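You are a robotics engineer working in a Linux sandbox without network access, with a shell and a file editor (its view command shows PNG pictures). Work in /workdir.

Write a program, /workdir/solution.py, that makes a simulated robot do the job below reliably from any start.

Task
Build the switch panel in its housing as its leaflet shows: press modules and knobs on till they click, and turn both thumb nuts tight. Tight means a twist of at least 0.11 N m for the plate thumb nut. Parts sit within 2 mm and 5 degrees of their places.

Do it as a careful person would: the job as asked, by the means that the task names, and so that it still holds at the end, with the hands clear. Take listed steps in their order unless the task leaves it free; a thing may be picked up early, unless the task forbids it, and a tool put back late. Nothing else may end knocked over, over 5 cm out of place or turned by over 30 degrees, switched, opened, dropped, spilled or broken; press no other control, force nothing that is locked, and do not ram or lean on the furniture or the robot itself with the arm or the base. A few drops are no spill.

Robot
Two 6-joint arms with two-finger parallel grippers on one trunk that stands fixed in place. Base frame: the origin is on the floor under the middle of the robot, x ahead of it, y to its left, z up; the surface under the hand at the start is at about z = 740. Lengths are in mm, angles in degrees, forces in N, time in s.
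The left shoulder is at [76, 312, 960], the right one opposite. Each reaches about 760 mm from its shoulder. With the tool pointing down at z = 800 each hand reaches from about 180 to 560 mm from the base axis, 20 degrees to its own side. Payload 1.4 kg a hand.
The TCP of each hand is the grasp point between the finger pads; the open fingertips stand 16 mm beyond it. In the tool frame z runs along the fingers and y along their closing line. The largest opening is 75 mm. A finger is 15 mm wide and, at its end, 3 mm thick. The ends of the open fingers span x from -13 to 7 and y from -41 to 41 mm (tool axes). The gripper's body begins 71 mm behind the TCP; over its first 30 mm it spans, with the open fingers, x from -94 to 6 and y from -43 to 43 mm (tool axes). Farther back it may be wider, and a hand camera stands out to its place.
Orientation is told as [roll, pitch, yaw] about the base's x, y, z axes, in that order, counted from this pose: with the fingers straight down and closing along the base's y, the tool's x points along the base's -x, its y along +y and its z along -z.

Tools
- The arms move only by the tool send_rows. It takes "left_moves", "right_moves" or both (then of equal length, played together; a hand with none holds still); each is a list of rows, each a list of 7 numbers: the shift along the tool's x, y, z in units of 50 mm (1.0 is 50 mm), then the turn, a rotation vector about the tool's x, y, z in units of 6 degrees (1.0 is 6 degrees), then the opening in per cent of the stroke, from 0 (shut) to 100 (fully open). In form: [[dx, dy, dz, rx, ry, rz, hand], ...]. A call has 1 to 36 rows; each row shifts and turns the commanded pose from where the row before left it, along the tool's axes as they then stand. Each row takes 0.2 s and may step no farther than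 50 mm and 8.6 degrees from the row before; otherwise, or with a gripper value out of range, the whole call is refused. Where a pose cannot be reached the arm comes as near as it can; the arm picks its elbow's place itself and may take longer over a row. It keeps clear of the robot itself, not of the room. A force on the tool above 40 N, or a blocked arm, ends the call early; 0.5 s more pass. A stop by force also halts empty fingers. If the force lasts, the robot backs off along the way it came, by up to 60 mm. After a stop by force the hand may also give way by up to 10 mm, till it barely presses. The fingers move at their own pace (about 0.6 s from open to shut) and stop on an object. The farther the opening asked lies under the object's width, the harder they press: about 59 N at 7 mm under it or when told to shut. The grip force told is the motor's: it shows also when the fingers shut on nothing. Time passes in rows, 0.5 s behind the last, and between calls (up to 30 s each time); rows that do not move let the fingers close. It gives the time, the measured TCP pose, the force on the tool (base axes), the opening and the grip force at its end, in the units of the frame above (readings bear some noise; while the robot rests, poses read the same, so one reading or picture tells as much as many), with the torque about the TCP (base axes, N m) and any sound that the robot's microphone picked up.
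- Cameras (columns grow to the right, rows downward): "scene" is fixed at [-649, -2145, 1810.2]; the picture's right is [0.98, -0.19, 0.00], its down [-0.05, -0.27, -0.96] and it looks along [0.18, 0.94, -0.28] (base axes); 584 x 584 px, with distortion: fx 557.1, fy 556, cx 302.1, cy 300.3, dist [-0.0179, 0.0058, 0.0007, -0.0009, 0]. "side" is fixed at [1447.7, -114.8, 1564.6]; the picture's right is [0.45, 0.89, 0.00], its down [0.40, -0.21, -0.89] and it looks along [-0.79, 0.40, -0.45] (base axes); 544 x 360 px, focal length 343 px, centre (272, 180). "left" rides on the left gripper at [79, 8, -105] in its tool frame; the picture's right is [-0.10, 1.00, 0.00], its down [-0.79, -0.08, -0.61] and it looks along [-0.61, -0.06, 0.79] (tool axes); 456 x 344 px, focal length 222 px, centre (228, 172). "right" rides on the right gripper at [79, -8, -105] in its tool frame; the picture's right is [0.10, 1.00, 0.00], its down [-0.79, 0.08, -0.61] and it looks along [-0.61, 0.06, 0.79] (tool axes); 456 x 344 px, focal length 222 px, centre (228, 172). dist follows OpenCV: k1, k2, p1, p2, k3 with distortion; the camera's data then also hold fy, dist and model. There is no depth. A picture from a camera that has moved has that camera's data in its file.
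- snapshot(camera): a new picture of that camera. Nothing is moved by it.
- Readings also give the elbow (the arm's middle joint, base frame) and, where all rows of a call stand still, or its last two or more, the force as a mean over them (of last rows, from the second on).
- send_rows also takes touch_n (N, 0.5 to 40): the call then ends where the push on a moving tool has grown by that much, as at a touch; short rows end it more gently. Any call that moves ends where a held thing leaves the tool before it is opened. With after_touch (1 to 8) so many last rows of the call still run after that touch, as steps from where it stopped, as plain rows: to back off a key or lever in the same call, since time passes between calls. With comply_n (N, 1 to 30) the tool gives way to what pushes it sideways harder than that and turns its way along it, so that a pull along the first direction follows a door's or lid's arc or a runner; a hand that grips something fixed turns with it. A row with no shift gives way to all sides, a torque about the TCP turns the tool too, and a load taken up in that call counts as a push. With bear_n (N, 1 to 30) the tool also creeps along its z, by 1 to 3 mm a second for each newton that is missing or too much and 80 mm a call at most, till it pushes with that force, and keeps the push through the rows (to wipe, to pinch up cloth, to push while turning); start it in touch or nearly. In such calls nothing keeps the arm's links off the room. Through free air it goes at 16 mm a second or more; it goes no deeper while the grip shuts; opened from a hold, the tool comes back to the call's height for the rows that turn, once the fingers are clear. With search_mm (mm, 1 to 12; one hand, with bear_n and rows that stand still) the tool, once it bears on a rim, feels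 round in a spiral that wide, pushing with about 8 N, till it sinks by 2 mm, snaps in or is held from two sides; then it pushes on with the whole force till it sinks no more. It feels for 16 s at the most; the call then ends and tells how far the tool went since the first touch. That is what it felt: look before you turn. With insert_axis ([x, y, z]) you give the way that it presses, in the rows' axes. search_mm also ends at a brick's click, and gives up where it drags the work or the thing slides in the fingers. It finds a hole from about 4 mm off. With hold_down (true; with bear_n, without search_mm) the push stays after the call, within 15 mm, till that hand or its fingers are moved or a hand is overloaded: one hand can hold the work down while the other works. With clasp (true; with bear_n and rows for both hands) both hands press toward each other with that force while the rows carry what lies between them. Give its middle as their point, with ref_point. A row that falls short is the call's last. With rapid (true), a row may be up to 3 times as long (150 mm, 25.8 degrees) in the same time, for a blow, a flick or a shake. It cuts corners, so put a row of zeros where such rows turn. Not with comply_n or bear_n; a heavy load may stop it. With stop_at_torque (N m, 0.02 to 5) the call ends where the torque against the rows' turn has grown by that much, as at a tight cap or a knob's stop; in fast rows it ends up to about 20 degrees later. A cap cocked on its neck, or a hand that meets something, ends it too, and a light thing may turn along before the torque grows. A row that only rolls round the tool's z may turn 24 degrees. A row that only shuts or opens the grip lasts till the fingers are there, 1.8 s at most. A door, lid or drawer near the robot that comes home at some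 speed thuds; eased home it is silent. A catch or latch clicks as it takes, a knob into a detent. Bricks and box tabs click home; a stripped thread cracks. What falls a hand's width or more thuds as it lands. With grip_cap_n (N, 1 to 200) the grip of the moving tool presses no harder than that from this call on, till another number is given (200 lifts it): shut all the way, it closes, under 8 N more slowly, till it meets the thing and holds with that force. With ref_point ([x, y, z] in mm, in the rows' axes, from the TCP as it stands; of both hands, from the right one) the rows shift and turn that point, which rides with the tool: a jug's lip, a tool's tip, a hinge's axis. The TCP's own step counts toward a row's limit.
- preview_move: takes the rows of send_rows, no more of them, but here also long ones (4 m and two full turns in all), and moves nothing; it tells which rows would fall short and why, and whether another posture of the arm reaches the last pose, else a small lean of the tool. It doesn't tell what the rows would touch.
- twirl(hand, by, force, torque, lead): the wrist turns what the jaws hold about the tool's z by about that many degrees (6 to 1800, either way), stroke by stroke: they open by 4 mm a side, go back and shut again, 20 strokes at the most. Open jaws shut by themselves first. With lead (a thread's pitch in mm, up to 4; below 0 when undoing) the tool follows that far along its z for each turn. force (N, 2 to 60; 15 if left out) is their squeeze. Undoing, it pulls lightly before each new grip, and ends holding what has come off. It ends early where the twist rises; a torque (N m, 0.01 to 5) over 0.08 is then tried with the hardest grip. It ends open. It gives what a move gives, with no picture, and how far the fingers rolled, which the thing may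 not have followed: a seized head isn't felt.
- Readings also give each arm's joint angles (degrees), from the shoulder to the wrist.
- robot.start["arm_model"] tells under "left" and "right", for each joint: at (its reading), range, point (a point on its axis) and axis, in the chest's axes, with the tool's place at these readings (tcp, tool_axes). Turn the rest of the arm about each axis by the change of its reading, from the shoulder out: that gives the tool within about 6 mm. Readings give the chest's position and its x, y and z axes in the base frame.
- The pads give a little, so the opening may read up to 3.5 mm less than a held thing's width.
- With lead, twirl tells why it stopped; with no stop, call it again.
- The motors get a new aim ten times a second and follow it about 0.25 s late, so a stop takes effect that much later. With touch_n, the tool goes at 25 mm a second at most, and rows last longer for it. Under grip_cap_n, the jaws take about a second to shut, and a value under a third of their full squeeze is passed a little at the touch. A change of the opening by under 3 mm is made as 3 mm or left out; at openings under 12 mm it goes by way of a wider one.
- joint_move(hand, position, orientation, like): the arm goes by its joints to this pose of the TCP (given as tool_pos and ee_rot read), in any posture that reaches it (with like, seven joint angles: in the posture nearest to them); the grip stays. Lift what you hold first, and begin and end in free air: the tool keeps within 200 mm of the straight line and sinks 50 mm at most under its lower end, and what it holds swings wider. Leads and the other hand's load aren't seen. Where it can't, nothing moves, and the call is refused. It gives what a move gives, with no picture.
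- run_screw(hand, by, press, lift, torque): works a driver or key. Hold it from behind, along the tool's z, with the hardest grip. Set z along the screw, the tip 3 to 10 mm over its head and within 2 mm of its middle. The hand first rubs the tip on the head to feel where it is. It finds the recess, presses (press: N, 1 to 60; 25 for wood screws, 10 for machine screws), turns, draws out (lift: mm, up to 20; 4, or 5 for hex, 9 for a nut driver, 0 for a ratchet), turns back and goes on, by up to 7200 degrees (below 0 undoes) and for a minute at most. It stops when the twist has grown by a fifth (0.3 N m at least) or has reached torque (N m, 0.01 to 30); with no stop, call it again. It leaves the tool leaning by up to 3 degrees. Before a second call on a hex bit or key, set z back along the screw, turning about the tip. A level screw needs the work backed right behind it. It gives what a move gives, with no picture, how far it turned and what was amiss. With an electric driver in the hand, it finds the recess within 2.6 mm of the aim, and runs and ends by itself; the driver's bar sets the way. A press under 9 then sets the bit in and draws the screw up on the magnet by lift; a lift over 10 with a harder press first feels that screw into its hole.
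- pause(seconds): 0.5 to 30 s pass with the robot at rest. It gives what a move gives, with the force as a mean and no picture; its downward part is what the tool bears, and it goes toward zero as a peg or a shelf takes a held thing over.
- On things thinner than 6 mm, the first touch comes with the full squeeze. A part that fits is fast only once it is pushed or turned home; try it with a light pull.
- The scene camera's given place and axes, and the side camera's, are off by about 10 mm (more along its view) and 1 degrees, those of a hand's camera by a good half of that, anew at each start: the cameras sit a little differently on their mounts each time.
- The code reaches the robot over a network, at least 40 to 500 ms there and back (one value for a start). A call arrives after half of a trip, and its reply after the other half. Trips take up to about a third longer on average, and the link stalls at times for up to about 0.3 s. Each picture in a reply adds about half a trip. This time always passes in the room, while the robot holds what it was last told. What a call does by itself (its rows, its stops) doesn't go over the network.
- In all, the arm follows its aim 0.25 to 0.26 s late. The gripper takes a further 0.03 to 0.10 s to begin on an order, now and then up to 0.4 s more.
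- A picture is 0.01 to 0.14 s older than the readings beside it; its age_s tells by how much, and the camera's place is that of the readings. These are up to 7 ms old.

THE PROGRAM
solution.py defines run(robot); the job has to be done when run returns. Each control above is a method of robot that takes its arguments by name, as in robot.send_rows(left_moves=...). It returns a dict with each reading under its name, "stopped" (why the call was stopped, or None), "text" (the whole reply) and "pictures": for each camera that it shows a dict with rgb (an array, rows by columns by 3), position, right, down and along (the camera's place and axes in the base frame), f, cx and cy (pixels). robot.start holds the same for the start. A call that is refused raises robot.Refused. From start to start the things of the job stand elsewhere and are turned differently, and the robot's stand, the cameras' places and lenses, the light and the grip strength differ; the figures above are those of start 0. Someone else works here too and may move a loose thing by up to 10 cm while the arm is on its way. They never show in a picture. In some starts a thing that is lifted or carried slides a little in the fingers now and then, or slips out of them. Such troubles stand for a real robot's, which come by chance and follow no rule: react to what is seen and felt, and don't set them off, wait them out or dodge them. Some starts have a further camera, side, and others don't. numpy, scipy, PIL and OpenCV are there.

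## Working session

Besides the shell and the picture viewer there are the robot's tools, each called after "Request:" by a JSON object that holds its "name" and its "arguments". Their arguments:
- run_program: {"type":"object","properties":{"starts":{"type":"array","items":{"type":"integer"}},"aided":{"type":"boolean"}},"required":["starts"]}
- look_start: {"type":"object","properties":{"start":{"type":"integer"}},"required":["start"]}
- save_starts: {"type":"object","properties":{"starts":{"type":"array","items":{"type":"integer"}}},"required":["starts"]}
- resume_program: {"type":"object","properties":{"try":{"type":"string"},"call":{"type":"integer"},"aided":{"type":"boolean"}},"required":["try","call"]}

Start 0 reads:
time: 0.0
left_tool_pos: [257.8, 473.2, 974.3]
left_ee_rot: [0.4, 0.1, 0.6]
left_wrist_force: [0.6, 0.8, -0.3]
left_moment: [0.02, 0.0, -0.02]
left_grip_width: 75.0
left_finger_force: 0.1
left_joint angles: [-35.5, 5.4, 0.0, 100.2, 74.2, 90.4, -34.8]
left_elbow: [97.1, 326.0, 1223.1]
right_tool_pos: [314.8, -107.4, 977.2]
right_ee_rot: [0.0, -0.2, 0.7]
right_wrist_force: [-0.6, 0.3, 0.7]
right_moment: [0.0, -0.02, 0.0]
right_grip_width: 75.0
right_finger_force: 0.0
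right_joint angles: [32.9, 18.3, 0.0, 83.8, 77.7, 90.1, 32.2]
right_elbow: [146.0, -243.9, 1211.1]
chest position: [-0.1, 0.1, 959.9]
chest axes: [[1.0, -0.0004, 0.0], [0.0004, 1.0, 0.0], [0.0, 0.0, 1.0]]
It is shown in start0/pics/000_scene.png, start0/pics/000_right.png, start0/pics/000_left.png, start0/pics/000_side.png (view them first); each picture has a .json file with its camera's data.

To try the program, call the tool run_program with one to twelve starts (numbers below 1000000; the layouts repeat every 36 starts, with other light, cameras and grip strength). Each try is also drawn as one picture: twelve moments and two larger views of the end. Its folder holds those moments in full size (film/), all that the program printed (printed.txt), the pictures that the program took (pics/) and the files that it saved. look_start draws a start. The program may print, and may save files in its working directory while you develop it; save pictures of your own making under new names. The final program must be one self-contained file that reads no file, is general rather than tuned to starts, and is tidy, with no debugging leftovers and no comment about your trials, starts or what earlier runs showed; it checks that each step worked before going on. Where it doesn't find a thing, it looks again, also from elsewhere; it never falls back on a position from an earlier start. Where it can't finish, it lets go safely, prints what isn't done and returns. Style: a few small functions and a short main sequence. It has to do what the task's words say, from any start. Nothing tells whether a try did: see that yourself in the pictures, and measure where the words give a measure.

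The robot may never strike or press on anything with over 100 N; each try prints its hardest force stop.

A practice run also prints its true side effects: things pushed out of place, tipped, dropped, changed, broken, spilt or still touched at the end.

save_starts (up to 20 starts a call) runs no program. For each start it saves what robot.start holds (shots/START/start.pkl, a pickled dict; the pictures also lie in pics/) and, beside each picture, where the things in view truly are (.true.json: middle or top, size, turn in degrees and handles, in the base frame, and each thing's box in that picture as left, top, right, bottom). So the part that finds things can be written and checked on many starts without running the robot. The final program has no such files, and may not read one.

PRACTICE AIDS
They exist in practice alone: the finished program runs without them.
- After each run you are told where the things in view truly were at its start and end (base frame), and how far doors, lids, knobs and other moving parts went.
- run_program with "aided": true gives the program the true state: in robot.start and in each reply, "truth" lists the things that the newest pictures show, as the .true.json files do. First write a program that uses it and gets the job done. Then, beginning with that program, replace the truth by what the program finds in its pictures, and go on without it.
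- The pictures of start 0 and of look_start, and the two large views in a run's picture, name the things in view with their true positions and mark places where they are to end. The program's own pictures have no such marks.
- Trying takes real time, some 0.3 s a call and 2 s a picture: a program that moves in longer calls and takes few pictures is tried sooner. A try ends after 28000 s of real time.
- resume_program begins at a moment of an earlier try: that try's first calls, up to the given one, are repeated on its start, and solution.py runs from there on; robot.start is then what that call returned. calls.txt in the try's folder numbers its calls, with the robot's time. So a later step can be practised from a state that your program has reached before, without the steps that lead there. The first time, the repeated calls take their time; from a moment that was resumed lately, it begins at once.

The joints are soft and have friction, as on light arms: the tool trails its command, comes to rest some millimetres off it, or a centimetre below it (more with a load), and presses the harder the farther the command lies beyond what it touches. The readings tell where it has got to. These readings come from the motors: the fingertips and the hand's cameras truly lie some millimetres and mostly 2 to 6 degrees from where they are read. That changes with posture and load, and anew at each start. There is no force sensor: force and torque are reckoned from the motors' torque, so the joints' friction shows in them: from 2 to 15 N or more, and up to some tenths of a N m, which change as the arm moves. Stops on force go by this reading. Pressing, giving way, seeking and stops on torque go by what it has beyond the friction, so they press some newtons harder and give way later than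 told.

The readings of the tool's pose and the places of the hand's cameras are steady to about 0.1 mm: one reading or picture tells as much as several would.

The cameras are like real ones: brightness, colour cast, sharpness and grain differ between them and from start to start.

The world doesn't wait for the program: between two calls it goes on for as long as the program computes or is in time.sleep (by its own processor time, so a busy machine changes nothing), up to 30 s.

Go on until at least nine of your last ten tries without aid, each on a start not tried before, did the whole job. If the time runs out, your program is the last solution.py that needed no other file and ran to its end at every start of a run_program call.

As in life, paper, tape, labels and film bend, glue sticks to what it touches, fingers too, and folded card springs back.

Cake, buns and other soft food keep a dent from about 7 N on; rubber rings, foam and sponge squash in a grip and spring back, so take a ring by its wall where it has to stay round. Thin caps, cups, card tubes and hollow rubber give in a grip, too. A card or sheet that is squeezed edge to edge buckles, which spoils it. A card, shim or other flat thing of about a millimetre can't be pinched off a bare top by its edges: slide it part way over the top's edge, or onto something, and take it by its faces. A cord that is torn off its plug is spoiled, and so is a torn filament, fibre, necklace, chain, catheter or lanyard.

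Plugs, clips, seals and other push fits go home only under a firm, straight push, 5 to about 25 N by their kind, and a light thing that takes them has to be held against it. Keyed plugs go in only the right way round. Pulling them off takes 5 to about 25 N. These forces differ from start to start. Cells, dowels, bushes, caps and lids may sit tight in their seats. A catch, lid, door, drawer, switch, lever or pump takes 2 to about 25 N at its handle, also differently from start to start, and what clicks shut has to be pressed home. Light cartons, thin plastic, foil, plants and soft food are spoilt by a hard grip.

```bash
cd /workdir; ls -laR . | head -50; cat start0/pics/*.json; nproc; free -g; python3 -V
```

```text
.:
total 16
drwxr-xr-x  4 agent agent 4096 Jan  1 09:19 .
drwxr-xr-x 22 root  root  4096 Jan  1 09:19 ..
drwxr-xr-x  2 agent agent 4096 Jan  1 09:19 pics
drwxr-xr-x  3 agent agent 4096 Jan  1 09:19 start0

./pics:
total 8
drwxr-xr-x 2 agent agent 4096 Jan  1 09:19 .
drwxr-xr-x 4 agent agent 4096 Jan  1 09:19 ..

./start0:
total 12
drwxr-xr-x 3 agent agent 4096 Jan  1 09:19 .
drwxr-xr-x 4 agent agent 4096 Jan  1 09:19 ..
drwxr-xr-x 2 agent agent 4096 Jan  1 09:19 pics

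./start0/pics:
total 1240
drwxr-xr-x 2 agent agent   4096 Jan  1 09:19 .
drwxr-xr-x 3 agent agent   4096 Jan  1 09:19 ..
-rw-r--r-- 1 agent agent    197 Jan  1  1970 000_left.json
-rw-r--r-- 1 agent agent 194692 Jan  1  1970 000_left.png
-rw-r--r-- 1 agent agent    196 Jan  1  1970 000_right.json
-rw-r--r-- 1 agent agent 209476 Jan  1  1970 000_right.png
-rw-r--r-- 1 agent agent    277 Jan  1  1970 000_scene.json
-rw-r--r-- 1 agent agent 488339 Jan  1  1970 000_scene.png
-rw-r--r-- 1 agent agent    197 Jan  1  1970 000_side.json
-rw-r--r-- 1 agent agent 343242 Jan  1  1970 000_side.png
{"position": [178.8, 478.2, 1080.2], "right": [0.0856, 0.9962, 0.0092], "down": [0.7896, -0.0734, 0.6093], "along": [0.6077, -0.0448, -0.7929], "f": 222.4, "cx": 228.0, "cy": 172.0, "age_s": 0.043}{"position": [236.1, -116.7, 1081.7], "right": [-0.1103, 0.9939, 0.0008], "down": [0.7842, 0.0865, 0.6144], "along": [0.6106, 0.0684, -0.789], "f": 222.4, "cx": 228.0, "cy": 172.0, "age_s": 0.032}{"position": [-649.0, -2145.0, 1810.2], "right": [0.9813, -0.1924, 0.0], "down": [-0.0533, -0.272, -0.9608], "along": [0.1849, 0.9429, -0.2772], "f": 557.1, "cx": 302.1, "cy": 300.3, "fy": 556.0, "dist": [-0.0179, 0.0058, 0.0007, -0.0009, 0], "model": "radial", "age_s": 0.043}{"position": [1447.7, -114.8, 1564.6], "right": [0.4519, 0.8921, 0.0], "down": [0.4049, -0.2051, -0.8911], "along": [-0.7949, 0.4026, -0.4539], "f": 342.7, "cx": 272.0, "cy": 180.0, "age_s": 0.043}2
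               total        used        free      shared  buff/cache   available
Mem:               3           0           3           0           0           3
Swap:              0           0           0
Python 3.13.15
```

View /workdir/start0/pics/000_scene.png

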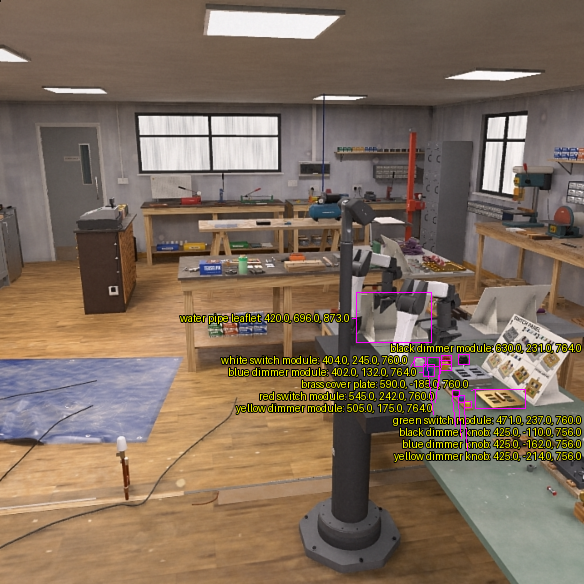

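View /workdir/start0/pics/000_right.png

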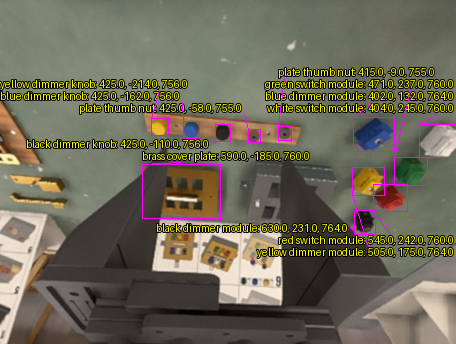

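View /workdir/start0/pics/000_left.png

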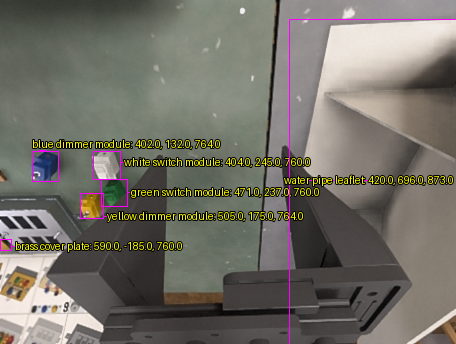

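View /workdir/start0/pics/000_side.png

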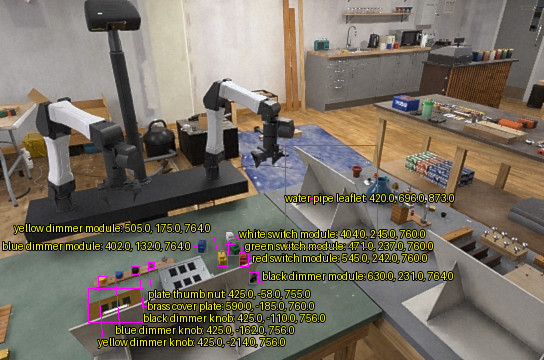

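Request:
{"name": "save_starts", "arguments": {"starts": [0,1,2,3,4,5,6,7,8,9,10,11,12,13,14,15,16,17,18,19]}}

```text
shots/0: start.pkl, pics/000_scene.true.json, pics/000_right.true.json, pics/000_left.true.json, pics/000_side.true.json
shots/1: start.pkl, pics/000_scene.true.json, pics/000_right.true.json, pics/000_left.true.json, pics/000_side.true.json
shots/2: start.pkl, pics/000_scene.true.json, pics/000_right.true.json, pics/000_left.true.json, pics/000_side.true.json
shots/3: start.pkl, pics/000_scene.true.json, pics/000_right.true.json, pics/000_left.true.json, pics/000_side.true.json
shots/4: start.pkl, pics/000_scene.true.json, pics/000_right.true.json, pics/000_left.true.json, pics/000_side.true.json
shots/5: start.pkl, pics/000_scene.true.json, pics/000_right.true.json, pics/000_left.true.json, pics/000_side.true.json
shots/6: start.pkl, pics/000_scene.true.json, pics/000_right.true.json, pics/000_left.true.json, pics/000_side.true.json
shots/7: start.pkl, pics/000_scene.true.json, pics/000_right.true.json, pics/000_left.true.json, pics/000_side.true.json
shots/8: start.pkl, pics/000_scene.true.json, pics/000_right.true.json, pics/000_left.true.json, pics/000_side.true.json
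shots/9: start.pkl, pics/000_scene.true.json, pics/000_right.true.json, pics/000_left.true.json, pics/000_side.true.json
shots/10: start.pkl, pics/000_scene.true.json, pics/000_right.true.json, pics/000_left.true.json, pics/000_side.true.json
shots/11: start.pkl, pics/000_scene.true.json, pics/000_right.true.json, pics/000_left.true.json, pics/000_side.true.json
shots/12: start.pkl, pics/000_scene.true.json, pics/000_right.true.json, pics/000_left.true.json, pics/000_side.true.json
shots/13: start.pkl, pics/000_scene.true.json, pics/000_right.true.json, pics/000_left.true.json, pics/000_side.true.json
shots/14: start.pkl, pics/000_scene.true.json, pics/000_right.true.json, pics/000_left.true.json, pics/000_side.true.json
shots/15: start.pkl, pics/000_scene.true.json, pics/000_right.true.json, pics/000_left.true.json, pics/000_side.true.json
shots/16: start.pkl, pics/000_scene.true.json, pics/000_right.true.json, pics/000_left.true.json, pics/000_side.true.json
shots/17: start.pkl, pics/000_scene.true.json, pics/000_right.true.json, pics/000_left.true.json, pics/000_side.true.json
shots/18: start.pkl, pics/000_scene.true.json, pics/000_right.true.json, pics/000_left.true.json, pics/000_side.true.json
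shots/19: start.pkl, pics/000_scene.true.json, pics/000_right.true.json, pics/000_left.true.json, pics/000_side.true.json
```

```bash
cd /workdir; ls -R shots/0; cat shots/0/pics/000_right.true.json; echo; cat shots/0/pics/000_side.true.json; echo; python3 -c "
import pickle
s=pickle.load(open('shots/0/start.pkl','rb'))
for k,v in s.items():
    if k=='pictures':
        for c,p in v.items(): print(c,{a:(b if a!='rgb' else b.shape) for a,b in p.items()})
    else: print(k,repr(v))
"; pip list 2>/dev/null
```

```text
shots/0:
pics
start.pkl

shots/0/pics:
000_left.json
000_left.png
000_left.true.json
000_right.json
000_right.png
000_right.true.json
000_scene.json
000_scene.png
000_scene.true.json
000_side.json
000_side.png
000_side.true.json
{"time_s": 0.0, "things": [{"name": "brass cover plate", "centre": [590.0, -185.0, 760.0], "size": [150.0, 150.0, 16.0], "yaw": -90.0, "tilt": 0, "foot_top_z": [752.0, 768.0], "box": [142, 164, 220, 218]}, {"name": "black dimmer module", "centre": [630.0, 231.0, 764.0], "size": [27.0, 48.0, 49.0], "yaw": -81.0, "tilt": 0, "foot_top_z": [740.0, 789.0], "box": [354, 210, 375, 234]}, {"name": "white switch module", "centre": [404.0, 245.0, 760.0], "size": [27.0, 48.0, 41.0], "yaw": -94.0, "tilt": 0, "foot_top_z": [740.0, 781.0], "box": [419, 124, 456, 157]}, {"name": "blue dimmer module", "centre": [402.0, 132.0, 764.0], "size": [27.0, 48.0, 49.0], "yaw": -121.0, "tilt": 0, "foot_top_z": [740.0, 789.0], "box": [353, 117, 394, 151]}, {"name": "red switch module", "centre": [545.0, 242.0, 760.0], "size": [27.0, 48.0, 41.0], "yaw": -122.0, "tilt": 0, "foot_top_z": [740.0, 781.0], "box": [373, 184, 407, 211]}, {"name": "yellow dimmer module", "centre": [505.0, 175.0, 764.0], "size": [27.0, 48.0, 49.0], "yaw": -99.0, "tilt": 0, "foot_top_z":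 [740.0, 789.0], "box": [352, 167, 384, 195]}, {"name": "green switch module", "centre": [471.0, 237.0, 760.0], "size": [27.0, 48.0, 41.0], "yaw": -83.0, "tilt": 0, "foot_top_z": [740.0, 781.0], "box": [394, 157, 427, 185]}, {"name": "plate thumb nut", "centre": [415.0, -9.0, 755.0], "size": [19.0, 19.0, 14.0], "yaw": -91.0, "tilt": 0, "foot_top_z": [748.0, 762.0], "box": [278, 126, 291, 140]}, {"name": "plate thumb nut", "centre": [425.0, -58.0, 755.0], "size": [19.0, 19.0, 14.0], "yaw": -94.0, "tilt": 0, "foot_top_z": [748.0, 762.0], "box": [248, 129, 260, 142]}, {"name": "black dimmer knob", "centre": [425.0, -110.0, 756.0], "size": [24.0, 24.0, 17.0], "yaw": -90.0, "tilt": 0, "foot_top_z": [748.0, 765.0], "box": [215, 124, 230, 141]}, {"name": "blue dimmer knob", "centre": [425.0, -162.0, 756.0], "size": [24.0, 24.0, 17.0], "yaw": -90.0, "tilt": 0, "foot_top_z": [748.0, 765.0], "box": [183, 121, 199, 138]}, {"name": "yellow dimmer knob", "centre": [425.0, -214.0, 756.0], "size": [24.0, 24.0, 17.0], "yaw": -90.0, "tilt": 0, "foot_top_z": [748.0, 765.0], "box": [151, 118, 168, 135]}, {"name": "water pipe leaflet", "centre": [420.0, 696.0, 873.0], "size": [420.0, 193.0, 265.0], "yaw": 180.0, "tilt": 0, "foot_top_z": [740.0, 1005.0]}]}
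{"time_s": 0.0, "things": [{"name": "brass cover plate", "centre": [590.0, -185.0, 760.0], "size": [150.0, 150.0, 16.0], "yaw": -90.0, "tilt": 0, "foot_top_z": [752.0, 768.0], "box": [88, 288, 143, 322]}, {"name": "black dimmer module", "centre": [630.0, 231.0, 764.0], "size": [27.0, 48.0, 49.0], "yaw": -81.0, "tilt": 0, "foot_top_z": [740.0, 789.0], "box": [249, 272, 258, 283]}, {"name": "white switch module", "centre": [404.0, 245.0, 760.0], "size": [27.0, 48.0, 41.0], "yaw": -94.0, "tilt": 0, "foot_top_z": [740.0, 781.0], "box": [225, 231, 235, 244]}, {"name": "blue dimmer module", "centre": [402.0, 132.0, 764.0], "size": [27.0, 48.0, 49.0], "yaw": -121.0, "tilt": 0, "foot_top_z": [740.0, 789.0], "box": [197, 239, 207, 253]}, {"name": "red switch module", "centre": [545.0, 242.0, 760.0], "size": [27.0, 48.0, 41.0], "yaw": -122.0, "tilt": 0, "foot_top_z": [740.0, 781.0], "box": [239, 252, 248, 266]}, {"name": "yellow dimmer module", "centre": [505.0, 175.0, 764.0], "size": [27.0, 48.0, 49.0], "yaw": -99.0, "tilt": 0, "foot_top_z": [740.0, 789.0], "box": [217, 251, 227, 266]}, {"name": "green switch module", "centre": [471.0, 237.0, 760.0], "size": [27.0, 48.0, 41.0], "yaw": -83.0, "tilt": 0, "foot_top_z": [740.0, 781.0], "box": [228, 241, 241, 255]}, {"name": "plate thumb nut", "centre": [415.0, -9.0, 755.0], "size": [19.0, 19.0, 14.0], "yaw": -91.0, "tilt": 0, "foot_top_z": [748.0, 762.0]}, {"name": "plate thumb nut", "centre": [425.0, -58.0, 755.0], "size": [19.0, 19.0, 14.0], "yaw": -94.0, "tilt": 0, "foot_top_z": [748.0, 762.0], "box": [148, 262, 154, 268]}, {"name": "black dimmer knob", "centre": [425.0, -110.0, 756.0], "size": [24.0, 24.0, 17.0], "yaw": -90.0, "tilt": 0, "foot_top_z": [748.0, 765.0], "box": [131, 266, 139, 274]}, {"name": "blue dimmer knob", "centre":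 [425.0, -162.0, 756.0], "size": [24.0, 24.0, 17.0], "yaw": -90.0, "tilt": 0, "foot_top_z": [748.0, 765.0], "box": [115, 271, 123, 279]}, {"name": "yellow dimmer knob", "centre": [425.0, -214.0, 756.0], "size": [24.0, 24.0, 17.0], "yaw": -90.0, "tilt": 0, "foot_top_z": [748.0, 765.0], "box": [98, 276, 107, 285]}, {"name": "water pipe leaflet", "centre": [420.0, 696.0, 873.0], "size": [420.0, 193.0, 265.0], "yaw": 180.0, "tilt": 0, "foot_top_z": [740.0, 1005.0], "box": [285, 145, 377, 247]}]}
stopped None
text 'time: 0.0\nleft_tool_pos: [257.8, 473.2, 974.3]\nleft_ee_rot: [0.4, 0.1, 0.6]\nleft_wrist_force: [0.6, 0.8, -0.3]\nleft_moment: [0.02, 0.0, -0.02]\nleft_grip_width: 75.0\nleft_finger_force: 0.1\nleft_joint angles: [-35.5, 5.4, 0.0, 100.2, 74.2, 90.4, -34.8]\nleft_elbow: [97.1, 326.0, 1223.1]\nright_tool_pos: [314.8, -107.4, 977.2]\nright_ee_rot: [0.0, -0.2, 0.7]\nright_wrist_force: [-0.6, 0.3, 0.7]\nright_moment: [0.0, -0.02, 0.0]\nright_grip_width: 75.0\nright_finger_force: 0.0\nright_joint angles: [32.9, 18.3, 0.0, 83.8, 77.7, 90.1, 32.2]\nright_elbow: [146.0, -243.9, 1211.1]\nchest position: [-0.1, 0.1, 959.9]\nchest axes: [[1.0, -0.0004, 0.0], [0.0004, 1.0, 0.0], [0.0, 0.0, 1.0]]'
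time 0.0
left_tool_pos [257.8, 473.2, 974.3]
left_ee_rot [0.4, 0.1, 0.6]
left_wrist_force [0.6, 0.8, -0.3]
left_moment [0.02, 0.0, -0.02]
left_grip_width 75.0
left_finger_force 0.1
left_joint angles [-35.5, 5.4, 0.0, 100.2, 74.2, 90.4, -34.8]
left_elbow [97.1, 326.0, 1223.1]
right_tool_pos [314.8, -107.4, 977.2]
right_ee_rot [0.0, -0.2, 0.7]
right_wrist_force [-0.6, 0.3, 0.7]
right_moment [0.0, -0.02, 0.0]
right_grip_width 75.0
right_finger_force 0.0
right_joint angles [32.9, 18.3, 0.0, 83.8, 77.7, 90.1, 32.2]
right_elbow [146.0, -243.9, 1211.1]
chest position [-0.1, 0.1, 959.9]
chest axes [[1.0, -0.0004, 0.0], [0.0004, 1.0, 0.0], [0.0, 0.0, 1.0]]
scene {'position': array([ -649. , -2145. ,  1810.2]), 'right': array([ 0.9813, -0.1924,  0.    ]), 'down': array([-0.0533, -0.272 , -0.9608]), 'along': array([ 0.1849,  0.9429, -0.2772]), 'f': 557.1, 'cx': 302.1, 'cy': 300.3, 'fy': 556.0, 'dist': array([-0.0179,  0.0058,  0.0007, -0.0009,  0.    ]), 'model': 'radial', 'age_s': 0.043, 'rgb': (584, 584, 3)}
right {'position': array([ 236.1, -116.7, 1081.7]), 'right': array([-1.103e-01,  9.939e-01,  8.000e-04]), 'down': array([0.7842, 0.0865, 0.6144]), 'along': array([ 0.6106,  0.0684, -0.789 ]), 'f': 222.4, 'cx': 228.0, 'cy': 172.0, 'age_s': 0.032, 'rgb': (344, 456, 3)}
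left {'position': array([ 178.8,  478.2, 1080.2]), 'right': array([0.0856, 0.9962, 0.0092]), 'down': array([ 0.7896, -0.0734,  0.6093]), 'along': array([ 0.6077, -0.0448, -0.7929]), 'f': 222.4, 'cx': 228.0, 'cy': 172.0, 'age_s': 0.043, 'rgb': (344, 456, 3)}
side {'position': array([1447.7, -114.8, 1564.6]), 'right': array([0.4519, 0.8921, 0.    ]), 'down': array([ 0.4049, -0.2051, -0.8911]), 'along': array([-0.7949,  0.4026, -0.4539]), 'f': 342.7, 'cx': 272.0, 'cy': 180.0, 'age_s': 0.043, 'rgb': (360, 544, 3)}
arm_model {'left': {'at': [-35.48, 5.44, 0.0, 100.24, 74.2, 90.44, -34.82], 'range': [[-148.0, 173.0], [-88.0, 118.0], [0.0, 0.0], [2.0, 175.0], [-88.0, 88.0], [2.0, 178.0], [-118.0, 118.0]], 'point': [[60.0, 300.0, -40.9], [76.3, 311.6, 0.0], [76.3, 311.6, 0.0], [96.7, 326.1, 262.8], [301.9, 472.5, 254.4], [334.2, 495.5, 180.5], [302.0, 472.8, 145.1]], 'axis': [[0.0, 0.0, -1.0], [-0.5805, 0.8143, 0.0], [0.0, 0.0, 0.0], [-0.5805, 0.8143, 0.0], [-0.5805, 0.8143, 0.0], [0.8143, 0.5805, 0.0022], [0.0027, -0.0075, 1.0]], 'slides': [False, False, False, False, False, False, False], 'tcp': [257.6, 473.3, 14.2], 'tool_axes': [[-0.9999, -0.0117, 0.0026], [-0.0117, 0.9999, 0.0076], [-0.0027, 0.0075, -1.0]]}, 'right': {'at': [32.95, 18.35, 0.0, 83.81, 77.72, 90.13, 32.24], 'range': [[-148.0, 173.0], [-88.0, 118.0], [0.0, 0.0], [2.0, 175.0], [-88.0, 88.0], [2.0, 178.0], [-118.0, 118.0]], 'point': [[60.0, -300.0, -40.9], [76.8, -289.1, 0.0], [76.8, -289.1, 0.0], [146.5, -243.9, 250.6], [358.1, -106.8, 257.6], [391.4, -85.2, 183.7], [358.4, -106.7, 148.3]], 'axis': [[0.0, 0.0, 1.0], [-0.5439, 0.8392, 0.0], [0.0, 0.0, 0.0], [-0.5439, 0.8392, 0.0], [-0.5439, 0.8392, 0.0], [-0.8392, -0.5439, -0.0021], [0.003, -0.0007, -1.0]], 'slides': [False, False, False, False, False, False, False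], 'tcp': [314.8, -107.4, 17.2], 'tool_axes': [[-0.9999, -0.0123, -0.003], [-0.0123, 0.9999, -0.0008], [0.003, -0.0007, -1.0]]}}
```

Request:
{"name": "save_starts", "arguments": {"starts": [20,21,22,23,24,25,26,27,28,29,30,31,32,33,34,35]}}

```text
shots/20: start.pkl, pics/000_scene.true.json, pics/000_right.true.json, pics/000_left.true.json, pics/000_side.true.json
shots/21: start.pkl, pics/000_scene.true.json, pics/000_right.true.json, pics/000_left.true.json, pics/000_side.true.json
shots/22: start.pkl, pics/000_scene.true.json, pics/000_right.true.json, pics/000_left.true.json, pics/000_side.true.json
shots/23: start.pkl, pics/000_scene.true.json, pics/000_right.true.json, pics/000_left.true.json, pics/000_side.true.json
shots/24: start.pkl, pics/000_scene.true.json, pics/000_right.true.json, pics/000_left.true.json, pics/000_side.true.json
shots/25: start.pkl, pics/000_scene.true.json, pics/000_right.true.json, pics/000_left.true.json, pics/000_side.true.json
shots/26: start.pkl, pics/000_scene.true.json, pics/000_right.true.json, pics/000_left.true.json, pics/000_side.true.json
shots/27: start.pkl, pics/000_scene.true.json, pics/000_right.true.json, pics/000_left.true.json, pics/000_side.true.json
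shots/28: start.pkl, pics/000_scene.true.json, pics/000_right.true.json, pics/000_left.true.json, pics/000_side.true.json
shots/29: start.pkl, pics/000_scene.true.json, pics/000_right.true.json, pics/000_left.true.json, pics/000_side.true.json
shots/30: start.pkl, pics/000_scene.true.json, pics/000_right.true.json, pics/000_left.true.json, pics/000_side.true.json
shots/31: start.pkl, pics/000_scene.true.json, pics/000_right.true.json, pics/000_left.true.json, pics/000_side.true.json
shots/32: start.pkl, pics/000_scene.true.json, pics/000_right.true.json, pics/000_left.true.json, pics/000_side.true.json
shots/33: start.pkl, pics/000_scene.true.json, pics/000_right.true.json, pics/000_left.true.json, pics/000_side.true.json
shots/34: start.pkl, pics/000_scene.true.json, pics/000_right.true.json, pics/000_left.true.json, pics/000_side.true.json
shots/35: start.pkl, pics/000_scene.true.json, pics/000_right.true.json, pics/000_left.true.json, pics/000_side.true.json
```

```bash
cd /workdir; mkdir -p v; cat > tools_view.py <<'E'
import cv2,sys,numpy as np
def up(path,out,s=3,crop=None):
    im=cv2.imread(path)
    if crop: im=im[crop[1]:crop[3],crop[0]:crop[2]]
    cv2.imwrite(out,cv2.resize(im,None,fx=s,fy=s,interpolation=cv2.INTER_CUBIC))
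def sheet(paths,out,cols=3,s=1,crop=None,labels=None):
    ims=[]
    for i,p in enumerate(paths):
        im=cv2.imread(p) if isinstance(p,str) else p
        if crop: im=im[crop[1]:crop[3],crop[0]:crop[2]]
        im=cv2.resize(im,None,fx=s,fy=s,interpolation=cv2.INTER_CUBIC)
        cv2.putText(im,str(labels[i] if labels else i),(4,16),0,0.55,(0,255,255),2)
        ims.append(im)
    h=max(i.shape[0] for i in ims);w=max(i.shape[1] for i in ims)
    rows=(len(ims)+cols-1)//cols
    S=np.zeros((rows*h,cols*w,3),np.uint8)
    for i,im in enumerate(ims):
        S[i//cols*h:i//cols*h+im.shape[0],i%cols*w:i%cols*w+im.shape[1]]=im
    cv2.imwrite(out,S)
E
python3 -c "
from tools_view import *
up('shots/0/pics/000_right.png','v/a.png',3)
up('shots/0/pics/000_scene.png','v/b.png',5,(380,270,584,450))
sheet(['shots/%d/pics/000_right.png'%i for i in range(12)],'v/c.png',4)
"
python3 -c "
import json
for s in range(36):
    T={}
    for c in ['right','left','scene','side']:
        try:
            for t in json.load(open(f'shots/{s}/pics/000_{c}.true.json'))['things']: T[(t['name'],tuple(t['centre']))]=t
        except Exception as e: print(e)
    if s<4:
        for k,t in T.items(): print(s,t['name'],t['centre'],t['size'],t['yaw'],t['foot_top_z'])
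    else: print(s,[k[0] for k in T])
"
```

```text
0 brass cover plate [590.0, -185.0, 760.0] [150.0, 150.0, 16.0] -90.0 [752.0, 768.0]
0 black dimmer module [630.0, 231.0, 764.0] [27.0, 48.0, 49.0] -81.0 [740.0, 789.0]
0 white switch module [404.0, 245.0, 760.0] [27.0, 48.0, 41.0] -94.0 [740.0, 781.0]
0 blue dimmer module [402.0, 132.0, 764.0] [27.0, 48.0, 49.0] -121.0 [740.0, 789.0]
0 red switch module [545.0, 242.0, 760.0] [27.0, 48.0, 41.0] -122.0 [740.0, 781.0]
0 yellow dimmer module [505.0, 175.0, 764.0] [27.0, 48.0, 49.0] -99.0 [740.0, 789.0]
0 green switch module [471.0, 237.0, 760.0] [27.0, 48.0, 41.0] -83.0 [740.0, 781.0]
0 plate thumb nut [415.0, -9.0, 755.0] [19.0, 19.0, 14.0] -91.0 [748.0, 762.0]
0 plate thumb nut [425.0, -58.0, 755.0] [19.0, 19.0, 14.0] -94.0 [748.0, 762.0]
0 black dimmer knob [425.0, -110.0, 756.0] [24.0, 24.0, 17.0] -90.0 [748.0, 765.0]
0 blue dimmer knob [425.0, -162.0, 756.0] [24.0, 24.0, 17.0] -90.0 [748.0, 765.0]
0 yellow dimmer knob [425.0, -214.0, 756.0] [24.0, 24.0, 17.0] -90.0 [748.0, 765.0]
0 water pipe leaflet [420.0, 696.0, 873.0] [420.0, 193.0, 265.0] 180.0 [740.0, 1005.0]
1 brass cover plate [590.0, -185.0, 760.0] [150.0, 150.0, 16.0] -90.0 [752.0, 768.0]
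1 black dimmer module [567.0, 235.0, 764.0] [27.0, 48.0, 49.0] -83.0 [740.0, 789.0]
1 white switch module [405.0, 293.0, 760.0] [27.0, 48.0, 41.0] -106.0 [740.0, 781.0]
1 blue dimmer module [394.0, 158.0, 764.0] [27.0, 48.0, 49.0] -88.0 [740.0, 789.0]
1 red switch module [478.0, 294.0, 760.0] [27.0, 48.0, 41.0] -102.0 [740.0, 781.0]
1 yellow dimmer module [540.0, 165.0, 764.0] [27.0, 48.0, 49.0] -61.0 [740.0, 789.0]
1 green switch module [444.0, 217.0, 760.0] [27.0, 48.0, 41.0] -94.0 [740.0, 781.0]
1 plate thumb nut [427.0, -19.0, 755.0] [19.0, 19.0, 14.0] -85.0 [748.0, 762.0]
1 plate thumb nut [425.0, -58.0, 755.0] [19.0, 19.0, 14.0] -90.0 [748.0, 762.0]
1 black dimmer knob [425.0, -110.0, 756.0] [24.0, 24.0, 17.0] -90.0 [748.0, 765.0]
1 blue dimmer knob [425.0, -162.0, 756.0] [24.0, 24.0, 17.0] -90.0 [748.0, 765.0]
1 yellow dimmer knob [423.0, -229.0, 756.0] [24.0, 24.0, 17.0] -89.0 [748.0, 765.0]
2 brass cover plate [590.0, -185.0, 760.0] [150.0, 150.0, 16.0] -90.0 [752.0, 768.0]
2 black dimmer module [614.0, 240.0, 764.0] [27.0, 48.0, 49.0] -70.0 [740.0, 789.0]
2 white switch module [535.0, 180.0, 760.0] [27.0, 48.0, 41.0] -99.0 [740.0, 781.0]
2 blue dimmer module [420.0, 104.0, 764.0] [27.0, 48.0, 49.0] -126.0 [740.0, 789.0]
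2 red switch module [619.0, 177.0, 760.0] [27.0, 48.0, 41.0] -59.0 [740.0, 781.0]
2 yellow dimmer module [466.0, 181.0, 764.0] [27.0, 48.0, 49.0] -114.0 [740.0, 789.0]
2 green switch module [445.0, 244.0, 760.0] [27.0, 48.0, 41.0] -81.0 [740.0, 781.0]
2 plate thumb nut [425.0, -6.0, 755.0] [19.0, 19.0, 14.0] -90.0 [748.0, 762.0]
2 plate thumb nut [430.0, -41.0, 755.0] [19.0, 19.0, 14.0] -88.0 [748.0, 762.0]
2 black dimmer knob [430.0, -98.0, 756.0] [24.0, 24.0, 17.0] -89.0 [748.0, 765.0]
2 blue dimmer knob [425.0, -162.0, 756.0] [24.0, 24.0, 17.0] -90.0 [748.0, 765.0]
2 yellow dimmer knob [423.0, -230.0, 756.0] [24.0, 24.0, 17.0] -87.0 [748.0, 765.0]
3 brass cover plate [640.0, -185.0, 760.0] [150.0, 150.0, 16.0] -90.0 [752.0, 768.0]
3 black dimmer module [714.0, 146.0, 764.0] [27.0, 48.0, 49.0] -99.0 [740.0, 789.0]
3 white switch module [523.0, 314.0, 760.0] [27.0, 48.0, 41.0] -58.0 [740.0, 781.0]
3 blue dimmer module [461.0, 56.0, 764.0] [27.0, 48.0, 49.0] -53.0 [740.0, 789.0]
3 red switch module [589.0, 207.0, 760.0] [27.0, 48.0, 41.0] -92.0 [740.0, 781.0]
3 yellow dimmer module [540.0, 134.0, 764.0] [27.0, 48.0, 49.0] -86.0 [740.0, 789.0]
3 green switch module [452.0, 243.0, 760.0] [27.0, 48.0, 41.0] -95.0 [740.0, 781.0]
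3 plate thumb nut [475.0, -6.0, 755.0] [19.0, 19.0, 14.0] -90.0 [748.0, 762.0]
3 plate thumb nut [473.0, -43.0, 755.0] [19.0, 19.0, 14.0] -77.0 [748.0, 762.0]
3 black dimmer knob [475.0, -110.0, 756.0] [24.0, 24.0, 17.0] -96.0 [748.0, 765.0]
3 blue dimmer knob [475.0, -162.0, 756.0] [24.0, 24.0, 17.0] -90.0 [748.0, 765.0]
3 yellow dimmer knob [475.0, -214.0, 756.0] [24.0, 24.0, 17.0] -90.0 [748.0, 765.0]
4 ['brass cover plate', 'black dimmer module', 'white switch module', 'blue dimmer module', 'red switch module', 'yellow dimmer module', 'green switch module', 'plate thumb nut', 'plate thumb nut', 'black dimmer knob', 'blue dimmer knob', 'yellow dimmer knob', 'water pipe leaflet', 'copper lock lever']
5 ['brass cover plate', 'black dimmer module', 'white switch module', 'blue dimmer module', 'red switch module', 'yellow dimmer module', 'green switch module', 'plate thumb nut', 'plate thumb nut', 'black dimmer knob', 'blue dimmer knob', 'yellow dimmer knob', 'water pipe leaflet']
6 ['brass cover plate', 'black dimmer module', 'white switch module', 'blue dimmer module', 'red switch module', 'yellow dimmer module', 'green switch module', 'plate thumb nut', 'plate thumb nut', 'black dimmer knob', 'blue dimmer knob', 'yellow dimmer knob', 'water pipe leaflet']
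7 ['brass cover plate', 'black dimmer module', 'white switch module', 'blue dimmer module', 'red switch module', 'yellow dimmer module', 'green switch module', 'plate thumb nut', 'plate thumb nut', 'black dimmer knob', 'blue dimmer knob', 'yellow dimmer knob', 'water pipe leaflet']
8 ['brass cover plate', 'black dimmer module', 'white switch module', 'blue dimmer module', 'red switch module', 'yellow dimmer module', 'green switch module', 'plate thumb nut', 'plate thumb nut', 'black dimmer knob', 'blue dimmer knob', 'yellow dimmer knob', 'water pipe leaflet']
9 ['brass cover plate', 'black dimmer module', 'white switch module', 'blue dimmer module', 'red switch module', 'yellow dimmer module', 'green switch module', 'plate thumb nut', 'plate thumb nut', 'black dimmer knob', 'blue dimmer knob', 'yellow dimmer knob', 'copper lock lever', 'water pipe leaflet', 'black lock lever', 'brass lock lever']
10 ['brass cover plate', 'black dimmer module', 'white switch module', 'blue dimmer module', 'red switch module', 'yellow dimmer module', 'green switch module', 'plate thumb nut', 'plate thumb nut', 'black dimmer knob', 'blue dimmer knob', 'yellow dimmer knob', 'copper lock lever', 'water pipe leaflet', 'black lock lever', 'brass lock lever']
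11 ['brass cover plate', 'black dimmer module', 'white switch module', 'blue dimmer module', 'red switch module', 'yellow dimmer module', 'green switch module', 'plate thumb nut', 'plate thumb nut', 'black dimmer knob', 'blue dimmer knob', 'yellow dimmer knob', 'copper lock lever']
12 ['brass cover plate', 'black dimmer module', 'white switch module', 'blue dimmer module', 'red switch module', 'yellow dimmer module', 'green switch module', 'plate thumb nut', 'plate thumb nut', 'black dimmer knob', 'blue dimmer knob', 'yellow dimmer knob']
13 ['brass cover plate', 'black dimmer module', 'white switch module', 'blue dimmer module', 'red switch module', 'yellow dimmer module', 'green switch module', 'plate thumb nut', 'plate thumb nut', 'black dimmer knob', 'blue dimmer knob', 'yellow dimmer knob', 'copper lock lever', 'black lock lever', 'brass lock lever', 'dead bolt']
14 ['brass cover plate', 'black dimmer module', 'white switch module', 'blue dimmer module', 'red switch module', 'yellow dimmer module', 'green switch module', 'plate thumb nut', 'plate thumb nut', 'black dimmer knob', 'blue dimmer knob', 'yellow dimmer knob', 'water pipe leaflet']
15 ['brass cover plate', 'black dimmer module', 'white switch module', 'blue dimmer module', 'red switch module', 'yellow dimmer module', 'green switch module', 'plate thumb nut', 'plate thumb nut', 'black dimmer knob', 'blue dimmer knob', 'yellow dimmer knob', 'copper lock lever', 'black lock lever', 'water pipe leaflet', 'brass lock lever']
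16 ['brass cover plate', 'black dimmer module', 'white switch module', 'blue dimmer module', 'red switch module', 'yellow dimmer module', 'green switch module', 'plate thumb nut', 'plate thumb nut', 'black dimmer knob', 'blue dimmer knob', 'yellow dimmer knob', 'water pipe leaflet']
17 ['brass cover plate', 'black dimmer module', 'white switch module', 'blue dimmer module', 'red switch module', 'yellow dimmer module', 'green switch module', 'plate thumb nut', 'plate thumb nut', 'black dimmer knob', 'blue dimmer knob', 'yellow dimmer knob', 'copper lock lever']
18 ['brass cover plate', 'black dimmer module', 'white switch module', 'blue dimmer module', 'red switch module', 'yellow dimmer module', 'green switch module', 'plate thumb nut', 'plate thumb nut', 'black dimmer knob', 'blue dimmer knob', 'yellow dimmer knob', 'copper lock lever', 'water pipe leaflet', 'black lock lever', 'brass lock lever']
19 ['brass cover plate', 'black dimmer module', 'white switch module', 'blue dimmer module', 'red switch module', 'yellow dimmer module', 'green switch module', 'plate thumb nut', 'plate thumb nut', 'black dimmer knob', 'blue dimmer knob', 'yellow dimmer knob', 'copper lock lever', 'black lock lever', 'brass lock lever', 'dead bolt']
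20 ['brass cover plate', 'black dimmer module', 'white switch module', 'blue dimmer module', 'red switch module', 'yellow dimmer module', 'green switch module', 'plate thumb nut', 'plate thumb nut', 'black dimmer knob', 'blue dimmer knob', 'yellow dimmer knob', 'copper lock lever', 'water pipe leaflet', 'black lock lever', 'brass lock lever']
21 ['brass cover plate', 'black dimmer module', 'white switch module', 'blue dimmer module', 'red switch module', 'yellow dimmer module', 'green switch module', 'plate thumb nut', 'plate thumb nut', 'black dimmer knob', 'blue dimmer knob', 'yellow dimmer knob', 'copper lock lever', 'black lock lever', 'brass lock lever', 'dead bolt']
22 ['brass cover plate', 'black dimmer module', 'white switch module', 'blue dimmer module', 'red switch module', 'yellow dimmer module', 'green switch module', 'plate thumb nut', 'plate thumb nut', 'black dimmer knob', 'blue dimmer knob', 'yellow dimmer knob', 'water pipe leaflet']
23 ['brass cover plate', 'black dimmer module', 'white switch module', 'blue dimmer module', 'red switch module', 'yellow dimmer module', 'green switch module', 'plate thumb nut', 'plate thumb nut', 'black dimmer knob', 'blue dimmer knob', 'yellow dimmer knob', 'copper lock lever', 'black lock lever', 'water pipe leaflet', 'brass lock lever']
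24 ['brass cover plate', 'black dimmer module', 'white switch module', 'blue dimmer module', 'red switch module', 'yellow dimmer module', 'green switch module', 'plate thumb nut', 'plate thumb nut', 'black dimmer knob', 'blue dimmer knob', 'yellow dimmer knob']
25 ['brass cover plate', 'black dimmer module', 'white switch module', 'blue dimmer module', 'red switch module', 'yellow dimmer module', 'green switch module', 'plate thumb nut', 'plate thumb nut', 'black dimmer knob', 'blue dimmer knob', 'yellow dimmer knob', 'copper lock lever', 'black lock lever', 'brass lock lever', 'dead bolt']
26 ['brass cover plate', 'black dimmer module', 'white switch module', 'blue dimmer module', 'red switch module', 'yellow dimmer module', 'green switch module', 'plate thumb nut', 'plate thumb nut', 'black dimmer knob', 'blue dimmer knob', 'yellow dimmer knob', 'water pipe leaflet']
27 ['brass cover plate', 'black dimmer module', 'white switch module', 'blue dimmer module', 'red switch module', 'yellow dimmer module', 'green switch module', 'plate thumb nut', 'plate thumb nut', 'black dimmer knob', 'blue dimmer knob', 'yellow dimmer knob', 'water pipe leaflet']
28 ['brass cover plate', 'black dimmer module', 'white switch module', 'blue dimmer module', 'red switch module', 'yellow dimmer module', 'green switch module', 'plate thumb nut', 'plate thumb nut', 'black dimmer knob', 'blue dimmer knob', 'yellow dimmer knob']
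29 ['brass cover plate', 'black dimmer module', 'white switch module', 'blue dimmer module', 'red switch module', 'yellow dimmer module', 'green switch module', 'plate thumb nut', 'plate thumb nut', 'black dimmer knob', 'blue dimmer knob', 'yellow dimmer knob', 'copper lock lever', 'black lock lever', 'brass lock lever', 'water pipe leaflet']
30 ['brass cover plate', 'white switch module', 'blue dimmer module', 'red switch module', 'yellow dimmer module', 'green switch module', 'plate thumb nut', 'plate thumb nut', 'black dimmer knob', 'blue dimmer knob', 'yellow dimmer knob', 'water pipe leaflet']
31 ['brass cover plate', 'black dimmer module', 'white switch module', 'blue dimmer module', 'red switch module', 'yellow dimmer module', 'green switch module', 'plate thumb nut', 'plate thumb nut', 'black dimmer knob', 'blue dimmer knob', 'yellow dimmer knob', 'copper lock lever', 'black lock lever', 'water pipe leaflet', 'brass lock lever']
32 ['brass cover plate', 'black dimmer module', 'white switch module', 'blue dimmer module', 'red switch module', 'yellow dimmer module', 'green switch module', 'plate thumb nut', 'plate thumb nut', 'black dimmer knob', 'blue dimmer knob', 'yellow dimmer knob', 'copper lock lever', 'black lock lever', 'brass lock lever', 'dead bolt']
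33 ['brass cover plate', 'black dimmer module', 'white switch module', 'blue dimmer module', 'red switch module', 'yellow dimmer module', 'green switch module', 'plate thumb nut', 'plate thumb nut', 'black dimmer knob', 'blue dimmer knob', 'yellow dimmer knob', 'water pipe leaflet']
34 ['brass cover plate', 'black dimmer module', 'white switch module', 'blue dimmer module', 'red switch module', 'yellow dimmer module', 'green switch module', 'plate thumb nut', 'plate thumb nut', 'black dimmer knob', 'blue dimmer knob', 'yellow dimmer knob']
35 ['brass cover plate', 'black dimmer module', 'white switch module', 'blue dimmer module', 'red switch module', 'yellow dimmer module', 'green switch module', 'plate thumb nut', 'plate thumb nut', 'black dimmer knob', 'blue dimmer knob', 'yellow dimmer knob', 'water pipe leaflet']
```

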